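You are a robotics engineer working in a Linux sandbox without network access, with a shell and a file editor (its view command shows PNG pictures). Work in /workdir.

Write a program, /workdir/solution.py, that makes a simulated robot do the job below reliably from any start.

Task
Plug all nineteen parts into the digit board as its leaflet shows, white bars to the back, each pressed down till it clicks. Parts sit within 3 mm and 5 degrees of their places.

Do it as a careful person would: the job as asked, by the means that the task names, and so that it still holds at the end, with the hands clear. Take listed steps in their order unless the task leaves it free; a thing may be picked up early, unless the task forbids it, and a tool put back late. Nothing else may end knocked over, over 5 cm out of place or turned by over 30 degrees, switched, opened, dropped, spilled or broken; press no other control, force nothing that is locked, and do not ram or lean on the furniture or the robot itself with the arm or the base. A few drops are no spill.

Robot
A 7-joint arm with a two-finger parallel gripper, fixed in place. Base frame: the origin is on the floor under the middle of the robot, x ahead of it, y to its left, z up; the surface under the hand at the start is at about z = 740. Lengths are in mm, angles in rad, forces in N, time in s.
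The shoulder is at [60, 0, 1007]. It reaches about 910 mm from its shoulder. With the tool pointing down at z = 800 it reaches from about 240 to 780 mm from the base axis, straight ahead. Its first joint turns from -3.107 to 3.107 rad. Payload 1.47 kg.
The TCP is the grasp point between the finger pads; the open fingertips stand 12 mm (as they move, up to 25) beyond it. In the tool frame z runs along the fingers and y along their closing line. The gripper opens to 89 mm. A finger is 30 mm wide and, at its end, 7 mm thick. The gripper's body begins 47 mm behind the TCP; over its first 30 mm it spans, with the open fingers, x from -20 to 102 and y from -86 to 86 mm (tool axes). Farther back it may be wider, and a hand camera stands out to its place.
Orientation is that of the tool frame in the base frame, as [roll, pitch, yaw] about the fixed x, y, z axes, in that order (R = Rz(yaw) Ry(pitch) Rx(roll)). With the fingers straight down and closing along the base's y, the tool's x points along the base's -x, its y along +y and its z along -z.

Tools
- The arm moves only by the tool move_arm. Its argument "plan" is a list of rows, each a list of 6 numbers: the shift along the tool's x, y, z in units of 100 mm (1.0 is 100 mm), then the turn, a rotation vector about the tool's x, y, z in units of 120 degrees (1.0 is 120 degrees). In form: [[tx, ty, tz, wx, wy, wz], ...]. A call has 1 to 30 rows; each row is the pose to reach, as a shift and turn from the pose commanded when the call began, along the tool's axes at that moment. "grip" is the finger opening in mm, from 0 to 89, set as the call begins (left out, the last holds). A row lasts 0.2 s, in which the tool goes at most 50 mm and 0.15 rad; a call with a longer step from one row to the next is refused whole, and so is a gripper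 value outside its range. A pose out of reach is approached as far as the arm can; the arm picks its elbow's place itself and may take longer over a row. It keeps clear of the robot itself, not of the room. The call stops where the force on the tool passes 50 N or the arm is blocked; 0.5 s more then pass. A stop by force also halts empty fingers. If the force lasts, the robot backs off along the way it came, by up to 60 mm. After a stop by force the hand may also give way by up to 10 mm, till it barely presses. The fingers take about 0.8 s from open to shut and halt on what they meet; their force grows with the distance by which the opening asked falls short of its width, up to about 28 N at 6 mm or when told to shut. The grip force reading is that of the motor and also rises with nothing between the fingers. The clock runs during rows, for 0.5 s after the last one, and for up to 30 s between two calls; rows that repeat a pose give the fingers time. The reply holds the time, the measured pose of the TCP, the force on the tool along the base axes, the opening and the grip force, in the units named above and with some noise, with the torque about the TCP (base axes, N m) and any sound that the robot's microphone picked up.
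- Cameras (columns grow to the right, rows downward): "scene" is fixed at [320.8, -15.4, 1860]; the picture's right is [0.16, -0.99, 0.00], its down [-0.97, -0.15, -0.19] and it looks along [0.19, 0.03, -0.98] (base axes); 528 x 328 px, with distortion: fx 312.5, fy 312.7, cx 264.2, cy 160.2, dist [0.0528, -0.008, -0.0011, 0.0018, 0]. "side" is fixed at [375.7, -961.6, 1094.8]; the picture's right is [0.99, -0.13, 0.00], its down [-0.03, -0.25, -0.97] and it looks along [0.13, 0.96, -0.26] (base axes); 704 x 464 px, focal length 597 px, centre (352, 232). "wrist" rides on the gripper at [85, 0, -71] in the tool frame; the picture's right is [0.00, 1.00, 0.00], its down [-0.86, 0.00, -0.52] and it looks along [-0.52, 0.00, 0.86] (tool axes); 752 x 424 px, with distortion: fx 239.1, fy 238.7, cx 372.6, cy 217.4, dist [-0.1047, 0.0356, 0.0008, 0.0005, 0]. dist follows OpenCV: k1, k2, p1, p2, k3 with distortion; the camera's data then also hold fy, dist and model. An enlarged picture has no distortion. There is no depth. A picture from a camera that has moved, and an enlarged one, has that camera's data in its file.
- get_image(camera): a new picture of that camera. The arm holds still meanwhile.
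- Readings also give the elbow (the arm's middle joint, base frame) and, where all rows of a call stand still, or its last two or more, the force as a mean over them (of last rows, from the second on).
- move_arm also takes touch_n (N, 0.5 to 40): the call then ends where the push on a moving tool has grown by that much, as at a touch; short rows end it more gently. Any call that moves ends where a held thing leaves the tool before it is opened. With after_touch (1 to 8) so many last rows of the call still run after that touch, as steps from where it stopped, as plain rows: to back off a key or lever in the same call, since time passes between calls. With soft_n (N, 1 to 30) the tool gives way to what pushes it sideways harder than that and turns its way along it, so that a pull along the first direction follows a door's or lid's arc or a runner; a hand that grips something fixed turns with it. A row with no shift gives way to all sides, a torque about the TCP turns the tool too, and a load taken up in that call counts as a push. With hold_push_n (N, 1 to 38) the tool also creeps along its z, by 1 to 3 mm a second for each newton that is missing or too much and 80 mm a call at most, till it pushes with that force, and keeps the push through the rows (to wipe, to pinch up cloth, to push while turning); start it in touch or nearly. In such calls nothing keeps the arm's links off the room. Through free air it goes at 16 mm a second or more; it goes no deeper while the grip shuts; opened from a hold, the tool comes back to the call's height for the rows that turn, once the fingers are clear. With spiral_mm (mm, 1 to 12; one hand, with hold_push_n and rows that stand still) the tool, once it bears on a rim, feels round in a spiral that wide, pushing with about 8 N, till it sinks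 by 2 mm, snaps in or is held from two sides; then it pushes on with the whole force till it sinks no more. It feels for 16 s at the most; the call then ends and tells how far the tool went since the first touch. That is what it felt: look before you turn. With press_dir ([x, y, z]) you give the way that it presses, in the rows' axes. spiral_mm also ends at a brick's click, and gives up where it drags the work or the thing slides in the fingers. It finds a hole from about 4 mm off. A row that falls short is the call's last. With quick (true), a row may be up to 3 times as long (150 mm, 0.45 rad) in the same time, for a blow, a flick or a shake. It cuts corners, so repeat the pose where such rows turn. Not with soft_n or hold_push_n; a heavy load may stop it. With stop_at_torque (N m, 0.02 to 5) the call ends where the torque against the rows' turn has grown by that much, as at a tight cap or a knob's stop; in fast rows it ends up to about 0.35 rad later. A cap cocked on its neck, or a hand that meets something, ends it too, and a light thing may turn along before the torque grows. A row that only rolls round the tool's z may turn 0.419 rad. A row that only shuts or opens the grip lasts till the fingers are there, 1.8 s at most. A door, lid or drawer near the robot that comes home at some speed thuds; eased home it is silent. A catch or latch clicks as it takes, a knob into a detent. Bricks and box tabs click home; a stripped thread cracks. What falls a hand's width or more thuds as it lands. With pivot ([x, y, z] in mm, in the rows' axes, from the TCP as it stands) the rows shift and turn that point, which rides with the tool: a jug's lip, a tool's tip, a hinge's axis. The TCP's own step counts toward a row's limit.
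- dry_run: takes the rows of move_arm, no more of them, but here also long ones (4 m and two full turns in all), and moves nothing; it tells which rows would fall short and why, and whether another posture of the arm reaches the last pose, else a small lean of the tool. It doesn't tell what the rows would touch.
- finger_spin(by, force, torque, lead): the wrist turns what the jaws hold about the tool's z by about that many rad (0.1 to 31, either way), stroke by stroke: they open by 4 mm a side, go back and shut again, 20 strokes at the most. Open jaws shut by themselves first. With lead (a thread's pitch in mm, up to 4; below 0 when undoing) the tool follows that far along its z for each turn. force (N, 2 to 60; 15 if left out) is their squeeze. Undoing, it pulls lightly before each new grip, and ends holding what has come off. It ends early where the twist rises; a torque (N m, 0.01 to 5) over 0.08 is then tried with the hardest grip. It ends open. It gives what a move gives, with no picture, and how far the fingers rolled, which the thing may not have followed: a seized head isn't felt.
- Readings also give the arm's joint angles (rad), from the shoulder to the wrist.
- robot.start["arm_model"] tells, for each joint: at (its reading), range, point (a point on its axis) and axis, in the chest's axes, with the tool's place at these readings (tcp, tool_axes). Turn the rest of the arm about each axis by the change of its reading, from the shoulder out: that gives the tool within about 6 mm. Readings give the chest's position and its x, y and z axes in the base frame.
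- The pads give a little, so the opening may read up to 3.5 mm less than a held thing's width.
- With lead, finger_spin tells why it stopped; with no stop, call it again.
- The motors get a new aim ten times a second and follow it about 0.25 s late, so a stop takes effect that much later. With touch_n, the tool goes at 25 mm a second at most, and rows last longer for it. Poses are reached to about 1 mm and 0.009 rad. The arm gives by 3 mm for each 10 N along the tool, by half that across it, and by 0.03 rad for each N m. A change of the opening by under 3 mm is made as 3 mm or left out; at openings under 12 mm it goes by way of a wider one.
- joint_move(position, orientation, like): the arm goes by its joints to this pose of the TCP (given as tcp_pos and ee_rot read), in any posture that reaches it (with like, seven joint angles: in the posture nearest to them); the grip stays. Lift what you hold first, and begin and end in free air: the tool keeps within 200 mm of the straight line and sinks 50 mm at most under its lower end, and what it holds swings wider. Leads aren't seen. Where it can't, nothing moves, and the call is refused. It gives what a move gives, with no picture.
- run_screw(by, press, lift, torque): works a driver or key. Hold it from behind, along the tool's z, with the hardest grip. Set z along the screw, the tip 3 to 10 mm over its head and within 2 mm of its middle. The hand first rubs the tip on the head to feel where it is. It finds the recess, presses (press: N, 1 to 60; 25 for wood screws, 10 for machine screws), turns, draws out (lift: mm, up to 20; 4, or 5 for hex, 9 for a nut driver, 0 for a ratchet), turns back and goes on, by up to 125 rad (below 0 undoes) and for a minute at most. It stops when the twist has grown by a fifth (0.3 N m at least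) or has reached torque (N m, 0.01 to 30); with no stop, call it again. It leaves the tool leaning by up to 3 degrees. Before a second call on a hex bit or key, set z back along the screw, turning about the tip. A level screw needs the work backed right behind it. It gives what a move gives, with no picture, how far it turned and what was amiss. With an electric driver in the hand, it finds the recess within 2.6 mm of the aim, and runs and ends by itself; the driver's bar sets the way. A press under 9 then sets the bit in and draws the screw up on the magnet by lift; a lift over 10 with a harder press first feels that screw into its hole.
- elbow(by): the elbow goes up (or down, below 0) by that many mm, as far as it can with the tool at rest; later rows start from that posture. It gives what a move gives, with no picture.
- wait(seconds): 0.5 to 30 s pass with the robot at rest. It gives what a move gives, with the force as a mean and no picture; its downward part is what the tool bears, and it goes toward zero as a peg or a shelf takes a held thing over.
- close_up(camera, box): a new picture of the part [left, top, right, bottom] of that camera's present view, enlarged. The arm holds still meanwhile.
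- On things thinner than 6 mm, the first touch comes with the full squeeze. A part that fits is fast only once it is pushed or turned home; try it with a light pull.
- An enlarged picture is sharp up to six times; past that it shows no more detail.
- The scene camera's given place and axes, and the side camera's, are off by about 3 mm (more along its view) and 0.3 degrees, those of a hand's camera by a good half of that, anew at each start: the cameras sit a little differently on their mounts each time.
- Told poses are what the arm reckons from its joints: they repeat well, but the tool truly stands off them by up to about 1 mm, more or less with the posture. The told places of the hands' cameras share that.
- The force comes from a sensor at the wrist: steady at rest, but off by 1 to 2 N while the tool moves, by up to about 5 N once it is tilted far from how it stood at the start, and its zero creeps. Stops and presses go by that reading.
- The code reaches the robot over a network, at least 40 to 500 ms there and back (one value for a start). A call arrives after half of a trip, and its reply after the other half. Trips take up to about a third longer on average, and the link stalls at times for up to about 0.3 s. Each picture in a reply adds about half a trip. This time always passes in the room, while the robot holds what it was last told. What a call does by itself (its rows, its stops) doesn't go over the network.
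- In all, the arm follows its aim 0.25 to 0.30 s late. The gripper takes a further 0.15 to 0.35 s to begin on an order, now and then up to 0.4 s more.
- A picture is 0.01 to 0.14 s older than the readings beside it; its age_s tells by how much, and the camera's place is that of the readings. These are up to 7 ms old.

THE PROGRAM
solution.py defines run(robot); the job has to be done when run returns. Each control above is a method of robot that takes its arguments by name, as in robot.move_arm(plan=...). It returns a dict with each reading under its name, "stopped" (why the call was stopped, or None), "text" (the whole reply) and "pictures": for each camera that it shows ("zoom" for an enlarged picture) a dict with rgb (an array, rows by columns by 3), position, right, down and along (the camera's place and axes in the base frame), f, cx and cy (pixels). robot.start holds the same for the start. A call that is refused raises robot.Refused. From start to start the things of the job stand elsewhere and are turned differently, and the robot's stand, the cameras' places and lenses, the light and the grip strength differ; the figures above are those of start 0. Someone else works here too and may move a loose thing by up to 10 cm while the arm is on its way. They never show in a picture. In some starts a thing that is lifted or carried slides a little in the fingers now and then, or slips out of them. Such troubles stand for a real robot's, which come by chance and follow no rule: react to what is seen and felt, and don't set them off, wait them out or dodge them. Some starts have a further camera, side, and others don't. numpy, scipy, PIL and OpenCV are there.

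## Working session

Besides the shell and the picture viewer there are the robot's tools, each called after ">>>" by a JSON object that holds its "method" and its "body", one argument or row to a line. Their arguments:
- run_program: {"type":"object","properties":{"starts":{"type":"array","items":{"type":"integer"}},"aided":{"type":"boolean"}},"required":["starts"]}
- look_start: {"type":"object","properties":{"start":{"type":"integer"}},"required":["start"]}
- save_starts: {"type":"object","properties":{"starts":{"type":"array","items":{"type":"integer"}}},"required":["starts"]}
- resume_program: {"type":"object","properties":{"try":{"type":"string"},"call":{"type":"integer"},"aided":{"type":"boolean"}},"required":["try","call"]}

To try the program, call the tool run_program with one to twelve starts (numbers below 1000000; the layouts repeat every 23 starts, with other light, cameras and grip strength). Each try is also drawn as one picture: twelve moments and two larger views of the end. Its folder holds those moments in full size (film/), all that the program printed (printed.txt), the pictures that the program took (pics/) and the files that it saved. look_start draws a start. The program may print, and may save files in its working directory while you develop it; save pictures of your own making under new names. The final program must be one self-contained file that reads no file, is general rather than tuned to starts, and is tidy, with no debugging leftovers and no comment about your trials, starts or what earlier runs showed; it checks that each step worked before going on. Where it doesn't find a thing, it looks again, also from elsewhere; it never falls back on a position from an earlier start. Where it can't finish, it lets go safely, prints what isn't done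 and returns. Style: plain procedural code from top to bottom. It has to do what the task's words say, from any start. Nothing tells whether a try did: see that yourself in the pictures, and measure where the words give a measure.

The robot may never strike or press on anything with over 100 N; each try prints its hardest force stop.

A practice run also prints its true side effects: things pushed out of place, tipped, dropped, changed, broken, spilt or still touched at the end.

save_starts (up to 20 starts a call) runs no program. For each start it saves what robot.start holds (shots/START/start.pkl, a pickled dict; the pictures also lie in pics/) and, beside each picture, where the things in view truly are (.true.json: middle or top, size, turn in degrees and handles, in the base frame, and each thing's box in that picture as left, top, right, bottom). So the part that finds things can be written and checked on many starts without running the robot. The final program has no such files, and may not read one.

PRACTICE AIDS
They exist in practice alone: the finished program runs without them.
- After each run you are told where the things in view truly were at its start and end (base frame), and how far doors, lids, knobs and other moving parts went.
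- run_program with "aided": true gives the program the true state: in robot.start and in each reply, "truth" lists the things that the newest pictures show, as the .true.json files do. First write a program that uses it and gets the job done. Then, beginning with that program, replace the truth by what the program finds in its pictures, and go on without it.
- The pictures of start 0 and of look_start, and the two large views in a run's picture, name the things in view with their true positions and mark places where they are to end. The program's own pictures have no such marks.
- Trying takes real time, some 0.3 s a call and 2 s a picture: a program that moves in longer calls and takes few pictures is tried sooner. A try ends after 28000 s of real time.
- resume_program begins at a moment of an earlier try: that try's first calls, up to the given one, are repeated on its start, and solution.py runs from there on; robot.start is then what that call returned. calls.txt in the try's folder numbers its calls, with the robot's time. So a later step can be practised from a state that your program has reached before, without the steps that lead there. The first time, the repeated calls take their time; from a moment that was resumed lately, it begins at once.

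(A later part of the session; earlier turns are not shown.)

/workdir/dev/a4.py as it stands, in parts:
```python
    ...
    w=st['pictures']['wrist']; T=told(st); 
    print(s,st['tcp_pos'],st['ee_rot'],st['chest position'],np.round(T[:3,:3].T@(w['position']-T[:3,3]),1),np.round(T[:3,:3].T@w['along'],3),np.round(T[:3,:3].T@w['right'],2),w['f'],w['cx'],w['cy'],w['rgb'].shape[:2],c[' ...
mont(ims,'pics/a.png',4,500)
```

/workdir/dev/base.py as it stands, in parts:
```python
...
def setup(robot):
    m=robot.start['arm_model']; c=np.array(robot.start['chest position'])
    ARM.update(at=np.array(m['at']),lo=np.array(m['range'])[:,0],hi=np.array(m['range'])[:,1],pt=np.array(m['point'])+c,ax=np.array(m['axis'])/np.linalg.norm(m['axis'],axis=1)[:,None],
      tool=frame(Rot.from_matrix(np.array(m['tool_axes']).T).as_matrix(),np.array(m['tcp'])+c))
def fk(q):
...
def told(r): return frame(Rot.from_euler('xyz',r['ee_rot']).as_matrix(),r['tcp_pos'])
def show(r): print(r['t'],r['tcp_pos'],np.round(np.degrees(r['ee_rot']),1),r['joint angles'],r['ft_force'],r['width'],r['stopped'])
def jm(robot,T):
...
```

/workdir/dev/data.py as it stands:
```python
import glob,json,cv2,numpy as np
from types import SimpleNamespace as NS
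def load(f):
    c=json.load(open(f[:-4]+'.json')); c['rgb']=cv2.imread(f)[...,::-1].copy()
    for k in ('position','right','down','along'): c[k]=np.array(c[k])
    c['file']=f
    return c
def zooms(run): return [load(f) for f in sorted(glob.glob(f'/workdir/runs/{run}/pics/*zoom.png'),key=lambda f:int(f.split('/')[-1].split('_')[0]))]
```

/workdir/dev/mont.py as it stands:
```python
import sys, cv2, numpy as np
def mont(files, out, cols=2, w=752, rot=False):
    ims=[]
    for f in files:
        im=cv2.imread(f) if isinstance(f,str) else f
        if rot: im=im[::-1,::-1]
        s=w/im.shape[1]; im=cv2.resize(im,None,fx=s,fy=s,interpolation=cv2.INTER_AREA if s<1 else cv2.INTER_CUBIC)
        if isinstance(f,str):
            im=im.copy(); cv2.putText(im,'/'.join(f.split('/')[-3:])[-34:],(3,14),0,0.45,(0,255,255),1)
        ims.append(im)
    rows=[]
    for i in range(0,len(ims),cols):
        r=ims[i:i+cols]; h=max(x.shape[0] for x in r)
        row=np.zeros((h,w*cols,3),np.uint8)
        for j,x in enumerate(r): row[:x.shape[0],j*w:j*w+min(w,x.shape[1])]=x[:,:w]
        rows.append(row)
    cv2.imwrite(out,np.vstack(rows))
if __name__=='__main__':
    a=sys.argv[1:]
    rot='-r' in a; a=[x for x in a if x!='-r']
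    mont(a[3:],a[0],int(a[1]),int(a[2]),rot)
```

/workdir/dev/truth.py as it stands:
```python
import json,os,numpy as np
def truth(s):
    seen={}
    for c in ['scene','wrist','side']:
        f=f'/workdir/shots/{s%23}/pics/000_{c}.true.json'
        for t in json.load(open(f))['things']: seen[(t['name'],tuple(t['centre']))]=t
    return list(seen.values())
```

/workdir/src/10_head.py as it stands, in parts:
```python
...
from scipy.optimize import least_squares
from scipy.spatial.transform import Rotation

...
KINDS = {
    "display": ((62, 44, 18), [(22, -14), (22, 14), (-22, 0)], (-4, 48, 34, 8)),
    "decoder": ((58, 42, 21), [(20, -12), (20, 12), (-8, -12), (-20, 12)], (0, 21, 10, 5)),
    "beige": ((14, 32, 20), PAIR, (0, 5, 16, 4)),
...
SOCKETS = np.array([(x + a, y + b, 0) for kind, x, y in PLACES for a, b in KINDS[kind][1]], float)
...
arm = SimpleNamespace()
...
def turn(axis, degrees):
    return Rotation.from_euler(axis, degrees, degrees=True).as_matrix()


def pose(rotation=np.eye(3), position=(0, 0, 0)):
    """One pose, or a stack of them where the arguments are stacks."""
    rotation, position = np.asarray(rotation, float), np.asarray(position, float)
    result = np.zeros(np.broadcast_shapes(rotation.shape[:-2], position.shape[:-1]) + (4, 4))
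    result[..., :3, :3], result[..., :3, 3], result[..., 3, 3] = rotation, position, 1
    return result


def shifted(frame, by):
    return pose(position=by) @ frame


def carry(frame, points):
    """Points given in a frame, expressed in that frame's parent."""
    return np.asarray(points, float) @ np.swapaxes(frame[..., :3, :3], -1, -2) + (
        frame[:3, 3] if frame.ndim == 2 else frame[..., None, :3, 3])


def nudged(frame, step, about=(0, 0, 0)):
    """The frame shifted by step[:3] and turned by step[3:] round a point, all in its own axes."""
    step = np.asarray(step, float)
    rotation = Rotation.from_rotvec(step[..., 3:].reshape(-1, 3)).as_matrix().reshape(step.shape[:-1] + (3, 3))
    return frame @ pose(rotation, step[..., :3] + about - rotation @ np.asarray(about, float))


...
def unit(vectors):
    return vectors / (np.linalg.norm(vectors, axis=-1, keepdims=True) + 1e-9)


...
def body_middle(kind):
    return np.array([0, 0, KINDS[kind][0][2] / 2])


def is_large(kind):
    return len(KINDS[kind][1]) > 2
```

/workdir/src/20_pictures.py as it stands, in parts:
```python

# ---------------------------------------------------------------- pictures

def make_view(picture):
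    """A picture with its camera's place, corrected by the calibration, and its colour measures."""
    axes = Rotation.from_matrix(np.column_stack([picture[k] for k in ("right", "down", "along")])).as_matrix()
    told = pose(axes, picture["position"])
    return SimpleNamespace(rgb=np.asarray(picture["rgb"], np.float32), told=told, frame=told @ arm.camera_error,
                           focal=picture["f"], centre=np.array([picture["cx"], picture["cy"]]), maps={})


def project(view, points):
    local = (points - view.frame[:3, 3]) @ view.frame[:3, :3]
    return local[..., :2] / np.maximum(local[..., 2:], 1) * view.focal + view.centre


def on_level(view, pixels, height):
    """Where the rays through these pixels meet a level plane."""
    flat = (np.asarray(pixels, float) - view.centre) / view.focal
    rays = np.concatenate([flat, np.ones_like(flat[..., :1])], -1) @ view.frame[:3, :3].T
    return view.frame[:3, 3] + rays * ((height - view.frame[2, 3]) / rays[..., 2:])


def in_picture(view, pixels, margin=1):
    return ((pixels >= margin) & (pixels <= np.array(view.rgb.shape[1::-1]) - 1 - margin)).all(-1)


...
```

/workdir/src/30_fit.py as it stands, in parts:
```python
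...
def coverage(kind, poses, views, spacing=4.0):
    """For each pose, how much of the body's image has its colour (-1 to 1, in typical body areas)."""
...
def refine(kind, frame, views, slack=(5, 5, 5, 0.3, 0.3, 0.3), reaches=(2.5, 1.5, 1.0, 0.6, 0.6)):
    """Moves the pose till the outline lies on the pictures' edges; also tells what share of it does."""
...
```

View /workdir/pics/a.png

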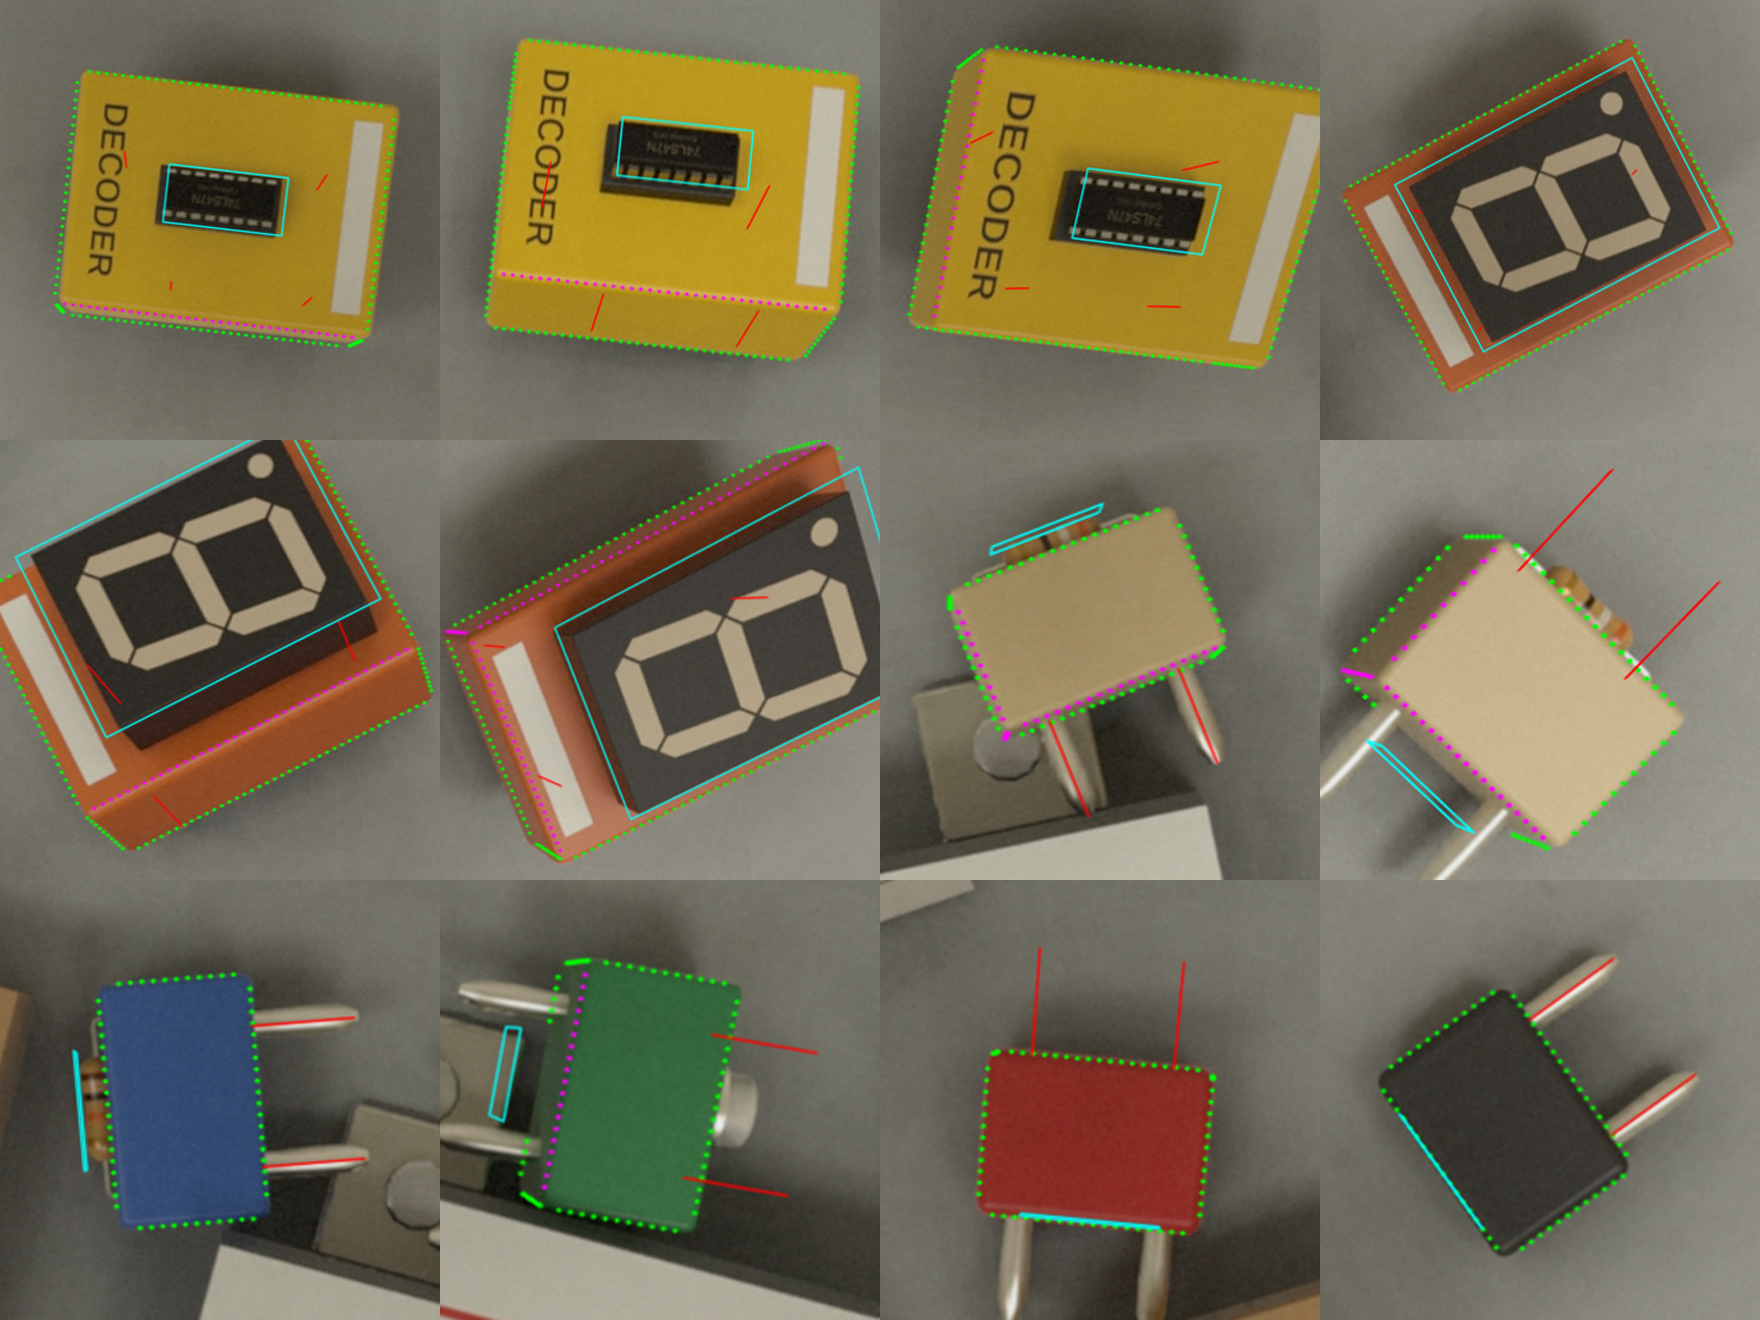

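```bash
cd /workdir && python3 dev/mont.py pics/b.png 2 800 start0/pics/000_scene.png start0/pics/000_side.png && python3 -c "
import sys; sys.path.insert(0,'dev')
from truth import truth
for t in truth(0): print(t)
"
```

```text
{'name': 'decoder block', 'centre': [803.0, 309.0, 760.0], 'size': [42.0, 58.0, 41.0], 'yaw': -164.0, 'tilt': 0, 'foot_top_z': [740.0, 781.0], 'box': [447, 217, 475, 238]}
{'name': 'display block', 'centre': [652.0, -377.0, 760.0], 'size': [44.0, 62.0, 41.0], 'yaw': -4.0, 'tilt': 0, 'foot_top_z': [740.0, 781.0], 'box': [493, 354, 549, 405]}
{'name': 'beige resistor block', 'centre': [439.0, 148.0, 748.0], 'size': [32.0, 14.0, 38.0], 'yaw': -7.0, 'tilt': 90, 'foot_top_z': [740.0, 757.0], 'box': [297, 255, 315, 266]}
{'name': 'beige resistor block', 'centre': [392.0, -80.0, 747.0], 'size': [32.0, 14.0, 38.0], 'yaw': 48.0, 'tilt': 90, 'foot_top_z': [740.0, 754.0], 'box': [271, 297, 299, 314]}
{'name': 'beige resistor block', 'centre': [443.0, -147.0, 747.0], 'size': [32.0, 14.0, 38.0], 'yaw': -79.0, 'tilt': 90, 'foot_top_z': [740.0, 754.0], 'box': [308, 311, 336, 329]}
{'name': 'beige resistor block', 'centre': [735.0, -348.0, 747.0], 'size': [32.0, 14.0, 38.0], 'yaw': -162.0, 'tilt': 90, 'foot_top_z': [740.0, 754.0], 'box': [556, 359, 593, 381]}
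{'name': 'beige resistor block', 'centre': [723.0, -145.0, 751.0], 'size': [32.0, 14.0, 38.0], 'yaw': 100.0, 'tilt': 96, 'foot_top_z': [740.0, 762.0], 'box': [492, 298, 518, 313]}
{'name': 'beige resistor block', 'centre': [549.0, -172.0, 761.0], 'size': [32.0, 14.0, 38.0], 'yaw': -90.0, 'tilt': 15, 'foot_top_z': [739.0, 783.0], 'box': [388, 300, 402, 319]}
{'name': 'beige resistor block', 'centre': [369.0, -155.0, 747.0], 'size': [32.0, 14.0, 38.0], 'yaw': 25.0, 'tilt': 90, 'foot_top_z': [740.0, 754.0], 'box': [259, 317, 285, 335]}
{'name': 'green button block', 'centre': [372.0, 37.0, 749.0], 'size': [32.0, 18.0, 40.0], 'yaw': -165.0, 'tilt': 90, 'foot_top_z': [740.0, 758.0], 'box': [261, 271, 282, 286]}
{'name': 'blue resistor block', 'centre': [435.0, 5.0, 747.0], 'size': [32.0, 14.0, 38.0], 'yaw': -120.0, 'tilt': 90, 'foot_top_z': [740.0, 754.0], 'box': [297, 277, 321, 292]}
{'name': 'green button block', 'centre': [720.0, 129.0, 749.0], 'size': [32.0, 18.0, 40.0], 'yaw': 6.0, 'tilt': 90, 'foot_top_z': [740.0, 758.0], 'box': [444, 251, 460, 262]}
{'name': 'blue resistor block', 'centre': [720.0, 180.0, 747.0], 'size': [32.0, 14.0, 38.0], 'yaw': -160.0, 'tilt': 90, 'foot_top_z': [740.0, 754.0], 'box': [437, 244, 451, 252]}
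{'name': 'green button block', 'centre': [359.0, 164.0, 749.0], 'size': [32.0, 18.0, 40.0], 'yaw': -152.0, 'tilt': 90, 'foot_top_z': [740.0, 758.0], 'box': [254, 251, 274, 265]}
{'name': 'blue resistor block', 'centre': [737.0, 63.0, 747.0], 'size': [32.0, 14.0, 38.0], 'yaw': -132.0, 'tilt': 90, 'foot_top_z': [740.0, 754.0], 'box': [457, 260, 480, 273]}
{'name': 'green button block', 'centre': [816.0, -278.0, 749.0], 'size': [32.0, 18.0, 40.0], 'yaw': -91.0, 'tilt': 90, 'foot_top_z': [740.0, 758.0], 'box': [590, 331, 624, 353]}
```

View /workdir/pics/b.png

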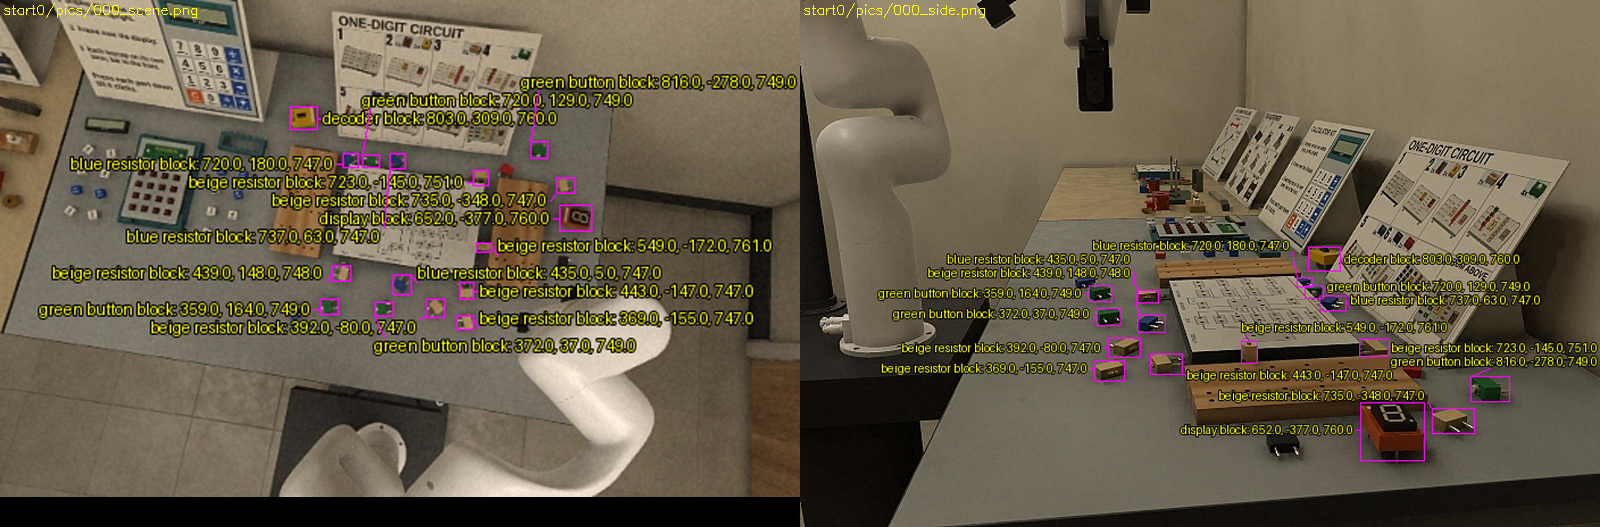

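```bash
cd /workdir && python3 - <<'E'
import pickle,numpy as np
s=pickle.load(open('shots/0/start.pkl','rb'))
print(s.keys()); print(s['arm_model']); print({k:v for k,v in s['pictures']['wrist'].items() if k!='rgb'})
for i in (1,5,9,16):
    t=pickle.load(open(f'shots/{i}/start.pkl','rb')); print(t['tcp_pos'],t['chest position'],t['chest axes'],list(t['pictures']))
E
cat > src/40_arm.py <<'E'


# ---------------------------------------------------------------- the arm

DOWN = np.diag([1.0, -1.0, -1.0])


def learn_arm(robot):
    start, model = robot.start, robot.start["arm_model"]
    chest = pose(squared_up(start["chest axes"]), start["chest position"])
    arm.robot, arm.at = robot, np.array(model["at"])
    arm.low, arm.high = np.transpose(model["range"]) + [[0.15], [-0.15]]
    arm.points, arm.axes = carry(chest, model["point"]), unit(np.array(model["axis"]) @ chest[:3, :3].T)
    arm.tool = chest @ pose(squared_up(model["tool_axes"]), model["tcp"])
    note(start)
    arm.lens, arm.camera_error = start["pictures"]["wrist"], np.eye(4)
    arm.camera = np.linalg.inv(arm.pose) @ make_view(arm.lens).told


def note(reply):
    arm.pose = pose(Rotation.from_euler("xyz", reply["ee_rot"]).as_matrix(), reply["tcp_pos"])
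    arm.angles, arm.width, arm.force = np.array(reply["joint angles"]), reply["width"], np.array(reply["ft_force"])
    return reply


def chain(angles):
    """For a stack of postures: the tool's poses, and a point on each joint's axis with its direction."""
    frames, points, axes = pose(position=np.zeros((len(angles), 3))), [], []
    for point, axis, change in zip(arm.points, arm.axes, (angles - arm.at).T):
        points.append(carry(frames, [point])[:, 0])
        axes.append(frames[:, :3, :3] @ axis)
        frames = nudged(frames, np.outer(change, [0, 0, 0, *axis]), point)
    return frames @ arm.tool, np.stack(points, 1), np.stack(axes, 1)


def solve_angles(targets, angles, rounds=40):
    """Postures near the given ones that reach the targets with the elbow up, and whether they do."""
    angles, freedom = np.array(angles, float), np.array([1, 1, 0.03, 1, 1, 1, 1])
    reached, active = np.zeros(len(angles), bool), np.arange(len(angles))
    for _ in range(rounds):
        frames, points, axes = chain(angles[active])
        twist = Rotation.from_matrix(targets[active, :3, :3] @ np.swapaxes(frames[:, :3, :3], 1, 2)).as_rotvec()
        errors = np.hstack([(targets[active, :3, 3] - frames[:, :3, 3]) / 300, twist])
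        rates = np.concatenate([np.cross(axes, frames[:, None, :3, 3] - points) / 300, axes], 2)
        weighted = rates * freedom[:, None]
        steps = (weighted @ np.linalg.solve(np.swapaxes(rates, 1, 2) @ weighted + 2e-4 * np.eye(6), errors[..., None]))[..., 0]
        steps *= 0.5 / np.maximum(abs(steps).max(1, keepdims=True), 0.5)
        angles[active] = np.clip(angles[active] + steps, arm.low, arm.high)
        reached[active] = abs(errors).max(1) < 1e-3
        active = active[~reached[active]]
        if not len(active):
            break
    return angles, reached


def postures(targets):
    """The most comfortable posture for each target, and its strain, which is infinite out of reach."""
    seeds = np.array([[0, 0, 0, 1.2, roll, bend, 0] for roll, bend in ((0, 1.2), (0, -0.8), (1.5, 1.0), (-1.5, 1.0))])
    goals, angles = np.repeat(targets, len(seeds), 0), np.tile(seeds, (len(targets), 1))
    wrists = carry(goals, [(0, 0, -270)])[:, 0] - arm.points[1]
    angles[:, 0] = np.arctan2(wrists[:, 1], wrists[:, 0])
    left = np.swapaxes(chain(angles)[0], 1, 2)[:, :3, :3] @ goals[:, :3, :3]
    angles[:, 6] = np.arctan2(left[:, 1, 0] - left[:, 0, 1], left[:, 0, 0] + left[:, 1, 1])
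    angles, reached = solve_angles(goals, np.clip(angles, arm.low, arm.high))
    points = chain(angles)[1]
    stretch = np.linalg.norm(points[:, 5] - points[:, 1], axis=1)
    strain = (0.3 * abs(angles[:, 4]) + 2 * abs(angles[:, 2]) + np.maximum(stretch - 600, 0) / 30
              + 3 * np.maximum(0.3 - np.minimum(angles - arm.low, arm.high - angles), 0).sum(1))
    strain = np.where(reached & (stretch > 190) & (stretch < 642), strain, np.inf).reshape(len(targets), -1)
    best = np.arange(len(targets)), strain.argmin(1)
    return angles.reshape(len(targets), -1, 7)[best], strain[best]


def glide(target, pace=40.0, **options):
    """A straight move of the tool, pace mm to a row."""
    way = np.linalg.inv(arm.pose) @ target
    shift, twist = way[:3, 3], Rotation.from_matrix(way[:3, :3]).as_rotvec()
    count = int(min(30, 1 + max(np.linalg.norm(shift) / pace, np.linalg.norm(twist) / 0.14)))
    rows = np.outer(np.arange(1, count + 1) / count, np.r_[shift / 100, np.degrees(twist) / 120])
    return note(arm.robot.move_arm(plan=rows.tolist(), **options))


def set_grip(width):
    return note(arm.robot.move_arm(plan=[[0.0] * 6], grip=float(width)))


def swing(target, angles):
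    """A move by the joints."""
    orientation = Rotation.from_matrix(target[:3, :3]).as_euler("xyz")
    return note(arm.robot.joint_move(position=target[:3, 3].tolist(), orientation=orientation.tolist(), like=angles.tolist()))


def photograph(point, half_width):
    """An enlarged picture from the hand's camera round a point; half_width is in pixels of the plain picture."""
    lens = arm.lens
    local = carry(np.linalg.inv(arm.pose @ arm.camera), point)
    flat = np.clip(local[:2] / max(local[2], 1), -1.3, 1.3)
    bulge = 1 + lens["dist"][0] * (flat @ flat) + lens["dist"][1] * (flat @ flat) ** 2
    size = np.array(np.shape(lens["rgb"])[1::-1])
    half = half_width * size / size[0]
    middle = np.clip(flat * bulge * lens["f"] + (lens["cx"], lens["cy"]), half, size - half)
    box = [int(value) for value in (*(middle - half), *(middle + half))]
    return make_view(arm.robot.close_up(camera="wrist", box=box)["pictures"]["zoom"])
E
python3 - <<'E'
import re
p='/workdir/src/10_head.py'; s=open(p).read()
s=s.replace('''def shifted(frame, by):''','''def squared_up(axes):
    """The rotation whose columns are closest to three axes given with rounding errors."""
    return Rotation.from_matrix(np.transpose(axes)).as_matrix()


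def shifted(frame, by):''')
s=s.replace('"decoder": ((58, 42, 21), [(20, -12), (20, 12), (-8, -12), (-20, 12)], (0, 21, 10, 5))','"decoder": ((58, 42, 18), [(20, -12), (20, 12), (-8, -12), (-20, 12)], (-2, 22, 11, 8))').replace('(-4, 48, 34, 8)','(-4, 46, 32, 9)')
open(p,'w').write(s)
p='/workdir/src/20_pictures.py'; s=open(p).read()
s=s.replace('''    axes = Rotation.from_matrix(np.column_stack([picture[k] for k in ("right", "down", "along")])).as_matrix()
    told = pose(axes, picture["position"])
''','''    told = pose(squared_up([picture[key] for key in ("right", "down", "along")]), picture["position"])
''').replace('maps={})','maps={}, screens=[])')
open(p,'w').write(s)
E
cat > src/50_board.py <<'E'


# ---------------------------------------------------------------- the board and the calibration

def dark_spots(view, height, radius=2.1):
    """Pixels in the middle of dark round spots that could be holes in a level surface."""
    size = radius * view.focal / np.linalg.norm(on_level(view, view.centre, height) - view.frame[:3, 3])
    light = view.rgb.max(2)
    disc = cv2.getStructuringElement(cv2.MORPH_ELLIPSE, (2 * int(2.2 * size) + 5,) * 2)
    ground = cv2.morphologyEx(cv2.GaussianBlur(light, (0, 0), 1), cv2.MORPH_CLOSE, disc)
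    dark = cv2.GaussianBlur(light, (0, 0), 0.7) < 0.42 * ground
    _, _, stats, middles = cv2.connectedComponentsWithStats(dark.astype(np.uint8))
    width, tall, area = stats[:, 2:].T
    round_ones = (np.maximum(width, tall) < 1.7 * np.minimum(width, tall)) & (area > 0.6 * width * tall)
    return middles[round_ones & (area > 0.8 * size ** 2) & (area < 7 * size ** 2) & in_picture(view, middles, 2 * size)]


def match_pattern(spots, pattern, yaws, tolerance=3.0):
    """The level pose that lays most of the pattern on the spots, and how many that are."""
    best = np.eye(4), 0
    for yaw in yaws:
        offsets = (spots[:, None] - pattern @ turn("z", yaw).T).reshape(-1, 3)
        votes = cKDTree(offsets).query_ball_point(offsets, tolerance, return_length=True)
        frame = pose(turn("z", yaw), offsets[votes.argmax()])
        count = (cKDTree(spots).query(carry(frame, pattern))[0] < tolerance).sum()
        if count > best[1]:
            best = frame, count
    return best


def socket_sightings(view, board, tolerance):
    """The sockets that a view shows, and their pixels."""
    pixels = dark_spots(view, board[2, 3])
    distances, nearest = cKDTree(carry(board, SOCKETS)).query(on_level(view, pixels, board[2, 3]))
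    return SOCKETS[nearest[distances < tolerance]], pixels[distances < tolerance]


def calibrate(views, board):
    """Fits the board's pose and the camera's error to the sockets seen from all sides."""
    def placed(values):
        arm.camera_error = nudged(np.eye(4), values[:6])
        for view in views:
            view.frame = view.told @ arm.camera_error
        return nudged(board, [*values[6:9], 0, 0, values[9]])

    def misses(values):
        frame = placed(values)
        errors = [(project(view, carry(frame, sockets)) - pixels).ravel() for view, (sockets, pixels) in zip(views, seen)]
        return np.concatenate(errors + [values[:3] / 2, values[3:6] / 0.004])

    values = np.zeros(10)
    for tolerance in (5.0, 2.0):
        frame = placed(values)
        seen = [socket_sightings(view, frame, tolerance) for view in views]
        values = least_squares(misses, values, loss="soft_l1", f_scale=0.5, x_scale="jac").x
    return placed(values)
E
sed -i 's/^from scipy.spatial.transform import Rotation/from scipy.spatial import cKDTree\nfrom scipy.spatial.transform import Rotation/' src/10_head.py
cat > dev/b1.py <<'E'
exec(open('/workdir/dev/lib.py').read())
import pickle
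learn_arm(SimpleNamespace(start=pickle.load(open('shots/0/start.pkl','rb'))))
print(arm.camera)
T=[]
for x,y in [(505,-138),(505,-46),(672,-46),(525,346),(651,346),(651,-8)]:
    for th in (0,45,55,60): T.append(pose(turn('y',-th)@DOWN,[x,y,790]))
t=time.time(); q,s=postures(np.array(T)); print(time.time()-t)
P=chain(q)[1]
for a,b,c,p in zip(T,q,s,P): print(a[:3,3],b,round(c,2),p[5],p[3])
for run in ['008_start0','008_start4','008_start7','008_start11','008_start14','008_start22']:
    arm.camera_error=np.eye(4)
    V=[make_view(c) for c in zooms(run)]
    t=time.time()
    spots=np.vstack([on_level(v,dark_spots(v,760),760) for v in V])
    B,n=match_pattern(spots,SOCKETS,np.arange(-30,30.1,1.5))
    B=calibrate(V,B)
    print(run,len(spots),n,B[:3,3],np.degrees(B[1,0]),arm.camera_error[:3,3],time.time()-t)
E
python3 dev/b1.py
```

```text
dict_keys(['stopped', 'text', 't', 'tcp_pos', 'ee_rot', 'ft_force', 'ft_torque', 'width', 'grip_force', 'joint angles', 'elbow', 'chest position', 'chest axes', 'pictures', 'arm_model'])
{'at': [-0.65083, -0.27349, -0.02374, 1.9895, -0.00646, 1.42628, 2.46807], 'range': [[-3.05433, 3.05433], [-2.02458, 2.05949], [-3.05433, 3.05433], [-0.05236, 3.15905], [-3.05433, 3.05433], [-1.65806, 3.10669], [-3.05433, 3.05433]], 'point': [[60.0, 0.0, 0.0], [60.0, 0.0, 0.0], [-3.0, 48.0, 282.1], [36.5, 16.3, 296.3], [310.0, -202.2, 323.4], [310.0, -202.2, 323.4], [369.4, -249.5, 226.3]], 'axis': [[0.0, 0.0, 1.0], [0.6058, 0.7956, 0.0], [-0.2149, 0.1637, 0.9628], [0.6239, 0.7815, 0.0064], [0.7738, -0.6166, -0.1448], [0.6232, 0.7821, 0.0001], [-0.0006, 0.0006, -1.0]], 'slides': [False, False, False, False, False, False, False], 'tcp': [369.3, -249.5, 76.5], 'tool_axes': [[-1.0, -0.0006, 0.0006], [-0.0006, 1.0, 0.0006], [-0.0006, 0.0006, -1.0]]}
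{'position': array([ 283.7, -251.1, 1154.3]), 'right': array([-4.e-04,  1.e+00,  7.e-04]), 'down': array([8.570e-01, 1.000e-04, 5.153e-01]), 'along': array([ 5.153e-01,  8.000e-04, -8.570e-01]), 'f': 239.1, 'cx': 372.6, 'cy': 217.4, 'fy': 238.7, 'dist': array([-0.1047,  0.0356,  0.0008,  0.0005,  0.    ]), 'model': 'radial', 'age_s': 0.03}
[408.0, 123.9, 1026.5] [0.0, 0.1, 1007.0] [[1.0, 0.0004, 0.0], [-0.0004, 1.0, 0.0], [0.0, 0.0, 1.0]] ['scene', 'wrist', 'side']
[410.8, -341.4, 1038.2] [-0.1, -0.0, 1007.1] [[1.0, 0.0, 0.0], [0.0, 1.0, 0.0], [0.0, 0.0, 1.0]] ['scene', 'wrist', 'side']
[222.9, 320.0, 1053.9] [-0.3, -0.1, 1006.9] [[1.0, 0.0004, 0.0], [-0.0004, 1.0, 0.0], [0.0, 0.0, 1.0]] ['scene', 'wrist', 'side']
[459.7, 52.9, 1051.4] [0.0, 0.1, 1006.9] [[1.0, 0.0004, 0.0], [-0.0004, 1.0, 0.0], [0.0, 0.0, 1.0]] ['scene', 'wrist', 'side']
[[ -0.    -0.86  -0.52  85.7 ]
 [  1.    -0.     0.    -1.71]
 [ -0.    -0.52   0.86 -70.8 ]
 [  0.     0.     0.     1.  ]]
0.09815573692321777
[ 505. -138.  790.] [-0.3   0.28 -0.    2.26  0.    0.61 -0.3 ] 0.0 [ 432.39 -115.55 1036.84] [ 185.33  -38.87 1274.24]
[ 505. -138.  790.] [-0.55  0.43 -0.02  2.68 -0.6  -0.77  0.03] 0.22 [ 276.73 -140.68  910.81] [ 204.78  -90.71 1250.82]
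[ 505. -138.  790.] [-0.57  0.6  -0.01  2.68 -0.54 -1.08 -0.08] 0.19 [ 259.33 -132.16  869.49] [ 235.18 -113.54 1219.28]
[ 505. -138.  790.] [-0.58  0.69 -0.01  2.66 -0.54 -1.23 -0.12] 0.23 [ 253.49 -129.15  848.04] [ 249.94 -125.15 1199.11]
[505. -46. 790.] [-0.1   0.23 -0.    2.33  0.    0.58 -0.1 ] 0.0 [ 429.38  -38.25 1036.84] [ 177.65  -12.18 1280.21]
[505. -46. 790.] [-0.18  0.4  -0.03  2.8  -0.21 -0.84  0.  ] 0.38 [276.7  -46.15 910.78] [ 219.17  -30.25 1256.78]
[505. -46. 790.] [-0.21  0.59 -0.    2.78 -0.18 -1.19 -0.05] 0.28 [259.25 -42.31 869.38] [ 263.14  -42.59 1220.47]
[505. -46. 790.] [-0.21  0.7  -0.    2.75 -0.19 -1.35 -0.07] 0.63 [253.3  -41.14 847.72] [ 283.87  -47.66 1197.44]
[672. -46. 790.] [-0.08  0.69 -0.    1.59  0.    0.87 -0.08] 0.0 [ 596.19  -40.38 1036.84] [ 286.14  -17.03 1199.94]
[672. -46. 790.] [-0.13  0.62 -0.    2.22 -0.21 -0.49  0.09] 0.07 [443.92 -52.94 911.  ] [ 270.71  -28.45 1215.43]
[672. -46. 790.] [-0.13  0.72 -0.    2.24 -0.15 -0.78  0.04] 0.05 [426.23 -48.82 869.34] [ 290.75  -30.23 1192.73]
[672. -46. 790.] [-0.13  0.78 -0.    2.23 -0.14 -0.92  0.02] 0.05 [420.23 -47.78 847.6 ] [ 301.85  -31.73 1177.76]
[525. 346. 790.] [ 0.64  0.58 -0.    1.77  0.    0.79  0.64] 0.0 [ 464.01  300.53 1036.84] [ 224.91  122.62 1222.46]
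[525. 346. 790.] [ 1.    0.74  0.01  1.89  1.59 -0.65 -0.75] 0.5 [311.3  397.98 925.38] [ 188.08  199.3  1187.33]
[525. 346. 790.] [ 1.04  0.81 -0.    1.99  1.29 -0.82 -0.41] 0.39 [282.75 375.95 874.37] [ 186.73  213.97 1170.72]
[525. 346. 790.] [ 1.04  0.86  0.01  1.99  1.21 -0.93 -0.31] 0.38 [275.04 369.13 850.73] [ 190.62  221.08 1157.7 ]
[651. 346. 790.] [ 0.53  0.96 -0.    1.1   0.    1.08  0.53] 0.31 [ 585.39  307.5  1036.84] [ 293.56  136.65 1131.28]
[651. 346. 790.] [ 0.57  0.72 -0.01  1.7  -1.53  0.38  1.95] 0.47 [496.59 275.43 984.66] [ 256.64  125.11 1192.3 ]
[651. 346. 790.] [ 0.84  1.    0.01  1.53  1.38 -0.67 -0.76] 0.42 [417.26 398.39 886.53] [ 243.98  203.93 1121.98]
[651. 346. 790.] [ 0.84  1.03  0.01  1.58  1.21 -0.76 -0.59] 0.38 [405.6  388.06 858.62] [ 245.71  206.98 1113.43]
[651.  -8. 790.] [-0.01  0.62 -0.    1.71  0.    0.81 -0.01] 0.0 [ 574.98   -7.05 1036.84] [ 272.68   -2.92 1215.36]
[651.  -8. 790.] [-0.03  0.58 -0.    2.32 -0.03 -0.54  0.01] 0.01 [422.71  -9.05 910.79] [ 263.91   -5.04 1223.91]
[651.  -8. 790.] [-0.02  0.69 -0.    2.33 -0.03 -0.84  0.  ] 0.01 [405.2   -8.45 869.3 ] [ 286.8    -5.46 1199.84]
[651.  -8. 790.] [-0.02  0.76 -0.    2.32 -0.03 -0.98  0.  ] 0.01 [399.22  -8.29 847.58] [ 299.26   -5.77 1184.15]
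008_start0 270 41 [589.91   9.05 764.6 ] -0.02144823668220049 [-0.01 -0.93 -3.75] 3.4015302658081055
008_start4 221 41 [589.63 209.2  763.8 ] -0.1470229859400145 [ 0.09 -0.05 -0.58] 3.330057382583618
008_start7 261 41 [589.47 -89.38 765.34] 0.005883569796423648 [-0.11  0.38  0.35] 4.318735599517822
008_start11 227 40 [592.6   10.82 764.77] 0.02797410002606666 [ 0.01 -1.48  0.42] 3.4904119968414307
008_start14 230 23 [586.14 -83.99 758.73] -0.02416920130523901 [ 0.03 -0.3   4.99] 3.5895345211029053
008_start22 258 35 [589.57 -86.88 764.1 ] 0.027985680855069427 [ 0.02 -1.5   3.19] 4.7091224193573
```

```bash
cd /workdir && python3 - <<'E'
p='/workdir/src/50_board.py'; s=open(p).read()
a=s.index('def match_pattern'); b=s.index('def socket_sightings')
s=s[:a]+'''def match_pattern(spots, pattern, yaws, tolerance=4.0):
    """The level pose that lays most of the pattern on the spots, and how many that are."""
    best, tree = (np.eye(4), 0), cKDTree(spots)
    for yaw in yaws:
        turned = pattern @ turn("z", yaw).T
        offsets = (spots[:, None] - turned[::1 + len(pattern) // 6]).reshape(-1, 3)
        distances = tree.query(offsets[:, None] + turned, distance_upper_bound=tolerance)[0]
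        counts = np.maximum(1 - (distances / tolerance) ** 4, 0).sum(1)
        if counts.max() > best[1]:
            best = pose(turn("z", yaw), offsets[counts.argmax()]), counts.max()
    return best


'''+s[b:]
open(p,'w').write(s)
E
python3 dev/b1.py | tail -6
cat > dev/x1.py <<'E'

def say(tag, r): print(tag, r['t'], r['tcp_pos'], np.round(np.degrees(r['ee_rot']),1), r['ft_force'], r['ft_torque'], r['width'], r['grip_force'], r['stopped'], '|', [l for l in r['text'].split('\n') if 'ound' in l or 'click' in l])
def go(T):
    q,s=postures(T[None]); assert np.isfinite(s[0]); return swing(T,q[0])
def side(P,half=60):
    c=arm.robot.start['pictures']['side']; u,v=project(make_view(c),np.array(P,float)); hh=half*464/704
    arm.robot.close_up(camera='side',box=[int(u-half),int(v-hh),int(u+half),int(v+hh)])
def eye(pc,R): return pose(R,np.array(pc)-R@arm.camera[:3,3])
def flat(kind,c,yaw):
    if is_large(kind): return pose(turn('z',yaw),[c[0],c[1],740+PIN_LENGTH])
    R=turn('z',yaw)@turn('y',90); return pose(R,np.array([c[0],c[1],740+KINDS[kind][0][0]/2])-R@body_middle(kind))
def tipz(w): return np.sqrt(55**2-(w/2-9)**2)-30
def run(robot):
    np.set_printoptions(suppress=True,precision=2,linewidth=160)
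    learn_arm(robot); bench.white=np.array([140,136,118.])
    V=[]
    for pc,yaw,tilt in (((560,10,1010),0,20),((590,60,980),80,15),((590,-40,980),-80,15),((600,0,960),0,50),((480,0,960),0,55)):
        go(eye(pc,turn('z',yaw)@turn('y',-tilt)@DOWN)); V.append(photograph([590,10,760],220))
    spots=np.vstack([on_level(v,dark_spots(v,760),760) for v in V[:2]])
    B,n=match_pattern(spots,SOCKETS,[0]); B=calibrate(V,B); print(n,B,arm.camera_error)
    for kind,c,yaw0,slot,th in (('beige',(369,-155),25,(84,-46),35),('green',(372,37),-165,(63,84),35),('beige',(392,-80),48,(56,-46),35)):
        P=np.array([*c,747.]); vs=[]
        set_grip(48)
        for off,tilt in (((0,0,190),25),((-90,0,180),45)):
            go(eye(P+off,turn('y',-tilt)@DOWN)); vs.append(photograph(P,90))
        Ps=np.array([flat(kind,np.array(c)+(dx,dy),y) for dx in range(-10,11,2) for dy in range(-10,11,2) for y in range(0,180,10)])
        s=coverage(kind,Ps,vs); T,h=refine(kind,Ps[np.argmax(s)],vs)
        mid=carry(T,body_middle(kind))
        if (mid[:2]-c)@T[:2,2]<0: T=nudged(T,[np.pi*0,0,0,np.pi,0,0],body_middle(kind))
        if T[2,0]<0: T=nudged(T,[0,0,0,0,0,np.pi],body_middle(kind))
        print(kind,s.max(),h,T)
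        # part x is up; hand leans to the part's top
        a=np.radians(th); z=np.array([-np.cos(a),0,-np.sin(a)]); x=np.array([-np.sin(a),0,np.cos(a)])
        R=np.column_stack([x,np.cross(z,x),z]); half=KINDS[kind][0][0]/2
        A=np.array([-half+2,0,21]); G=pose(R,A-15*x-tipz(31)*z)
        W=T@G; go(shifted(W@pose(position=[0,0,-40]),[0,0,60])); glide(W@pose(position=[0,0,-30])); say('down',glide(W,touch_n=5))
        say('fix',glide(W))
        photograph(P,110); say('grip',set_grip(20)); v=photograph(P,110); side(P)
        H=np.linalg.inv(arm.pose)@T
        say('lift',glide(shifted(arm.pose,[0,0,80]))); 
        S=B@pose(position=[*slot,0])
        if (S@np.linalg.inv(H))[0,2]<0: S=S@pose(turn('z',180))
        hover=shifted(S,[0,0,24])@np.linalg.inv(H)
        say('over',go(shifted(hover,[0,0,70]))); glide(hover); say('hover',glide(hover))
        v=photograph(S[:3,3]+[0,0,30],110); side(S[:3,3])
        T2,h=refine(kind,arm.pose@H,[v],slack=(2,2,2,.1,.1,.1)); H2=np.linalg.inv(arm.pose)@T2
        print('in hand',h,(np.linalg.inv(H)@H2)[:3,3],np.degrees(Rotation.from_matrix((np.linalg.inv(H)@H2)[:3,:3]).as_rotvec()))
        so,px=socket_sightings(v,B,3); print('sockets',len(so),(on_level(v,px,B[2,3])-carry(B,so)).mean(0))
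        for zz in (17,13,11,9,7,5):
            say('in %d'%zz,glide(shifted(S,[0,0,zz])@np.linalg.inv(H),touch_n=12)); print('   part at',carry(np.linalg.inv(S)@arm.pose@H,[0,0,0.]))
        side(S[:3,3]); photograph(S[:3,3]+[0,0,15],110)
        say('open',set_grip(46)); glide(arm.pose@pose(position=[0,0,-30])); glide(shifted(arm.pose,[0,0,60])); side(S[:3,3])
        set_grip(18)
        PR=pose(DOWN,S[:3,3]+[0,0,20+tipz(18)])
        go(shifted(PR,[0,0,70])); glide(shifted(PR,[0,0,14])); photograph(S[:3,3]+[0,0,15],110)
        r=glide(shifted(PR,[0,0,-3]),touch_n=3); say('touch',r); print('   z',arm.pose[2,3]-PR[2,3])
        for k in range(14):
            r=note(robot.move_arm(plan=[[0,0,.012,0,0,0]])); say('press',r); print('   z',arm.pose[2,3]-PR[2,3])
            if 'click' in r['text']: print(r['text'])
            if abs(r['ft_force'][2])>36: break
        side(S[:3,3]); glide(shifted(PR,[0,0,90])); side(S[:3,3])
E
cat src/*.py dev/x1.py > solution.py
```

```text
008_start0 270 40.994962244218655 [589.91   9.05 764.6 ] -0.021448235896176126 [-0.01 -0.93 -3.75] 4.032722473144531
008_start4 221 40.593412845688974 [589.63 209.2  763.8 ] -0.1470229859400145 [ 0.09 -0.05 -0.58] 3.7364091873168945
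008_start7 261 39.36171626722059 [589.47 -89.38 765.34] 0.005883373286936289 [-0.11  0.38  0.35] 3.686912775039673
008_start11 227 38.045967190937915 [592.6   10.82 764.77] 0.027974043918957237 [ 0.01 -1.48  0.42] 4.807822942733765
008_start14 230 23.194821394717547 [587.33 -88.69 763.73] -0.029258926940265766 [0.05 0.02 6.87] 4.17347526550293
008_start22 258 34.4580848461919 [589.57 -86.88 764.1 ] 0.02798568618630441 [ 0.02 -1.5   3.19] 4.91422438621521
```

>>> {"method": "run_program", "body": {
  "starts": [0]
}}

```text
start 0: the program crashed; ended at 28 s after 13 calls; force stops 0; side effects: none; picture: runs/010_start0/film.png
truly, at the start (base frame, mm): decoder block middle [803.0, 309.0, 760.0], turned -164.0 degrees; display block middle [652.0, -377.0, 760.0], turned -4.0 degrees; beige resistor block middle [439.0, 148.0, 748.0], turned -7.0 degrees; beige resistor block middle [392.0, -80.0, 747.0], turned 48.0 degrees; beige resistor block middle [443.0, -147.0, 747.0], turned -79.0 degrees; beige resistor block middle [735.0, -348.0, 747.0], turned -162.0 degrees; beige resistor block middle [723.0, -145.0, 751.0], turned 100.0 degrees; beige resistor block middle [549.0, -172.0, 761.0], turned -90.0 degrees; beige resistor block middle [369.0, -155.0, 747.0], turned 25.0 degrees; green button block middle [372.0, 37.0, 749.0], turned -165.0 degrees; blue resistor block middle [435.0, 5.0, 747.0], turned -120.0 degrees; green button block middle [720.0, 129.0, 749.0], turned 6.0 degrees; blue resistor block middle [720.0, 180.0, 747.0], turned -160.0 degrees; green button block middle [359.0, 164.0, 749.0], turned -152.0 degrees; blue resistor block middle [737.0, 63.0, 747.0], turned -132.0 degrees; green button block middle [816.0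, -278.0, 749.0], turned -91.0 degrees
truly, at the end (base frame, mm): decoder block middle [803.0, 309.0, 760.0], turned -164.0 degrees; display block middle [652.0, -377.0, 760.0], turned -4.0 degrees; beige resistor block middle [439.0, 148.0, 748.0], turned -7.0 degrees; beige resistor block middle [392.0, -80.0, 747.0], turned 48.0 degrees; beige resistor block middle [443.0, -147.0, 747.0], turned -79.0 degrees; beige resistor block middle [735.0, -348.0, 747.0], turned -162.0 degrees; beige resistor block middle [723.0, -145.0, 751.0], turned 100.0 degrees; beige resistor block middle [549.0, -172.0, 761.0], turned -90.0 degrees; beige resistor block middle [369.0, -155.0, 747.0], turned 25.0 degrees; green button block middle [372.0, 37.0, 749.0], turned -165.0 degrees; blue resistor block middle [435.0, 5.0, 747.0], turned -120.0 degrees; green button block middle [720.0, 129.0, 749.0], turned 6.0 degrees; blue resistor block middle [720.0, 180.0, 747.0], turned -160.0 degrees; green button block middle [359.0, 164.0, 749.0], turned -152.0 degrees; blue resistor block middle [737.0, 63.0, 747.0], turned -132.0 degrees; green button block middle [816.0, -278.0, 749.0], turned -91.0 degrees
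40.978545886189174 [[  1.     0.     0.   588.78]
 [ -0.     1.     0.     8.32]
 [  0.     0.     1.   763.77]
 [  0.     0.     0.     1.  ]] [[ 1.   -0.    0.    0.73]
 [ 0.    1.   -0.   -0.13]
 [-0.    0.    1.   -3.34]
 [ 0.    0.    0.    1.  ]]
Traceback (most recent call last):
  File "solution.py", line 466, in run
    go(eye(P+off,turn('y',-tilt)@DOWN)); vs.append(photograph(P,90))
    ~~^^^^^^^^^^^^^^^^^^^^^^^^^^^^^^^^^
  File "solution.py", line 445, in go
    q,s=postures(T[None]); assert np.isfinite(s[0]); return swing(T,q[0])
                                  ~~~~~~~~~~~^^^^^^
AssertionError
```

```bash
cd /workdir && python3 - <<'E'
p='/workdir/dev/x1.py'; s=open(p).read()
s=s.replace("for off,tilt in (((0,0,190),25),((-90,0,180),45)):","for off,tilt in (((0,0,190),25),((100,0,170),0)):")
s=s.replace("    for kind,c,yaw0,slot,th in","""    set_grip(18)
    for x,y,z in ((590,-70,764),(590,-250,760),(400,-260,740)):
        T=pose(DOWN,[x,y,z+tipz(18)]); go(shifted(T,[0,0,100])); glide(shifted(T,[0,0,10])); r=glide(shifted(T,[0,0,-8]),pace=1,touch_n=2); say('touch',r); print(arm.pose[2,3]-tipz(18),r['text']); glide(shifted(T,[0,0,100]))
    for kind,c,yaw0,slot,th in""")
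open(p,'w').write(s)
E
cat src/*.py dev/x1.py > solution.py
```

```text
(no output)
```

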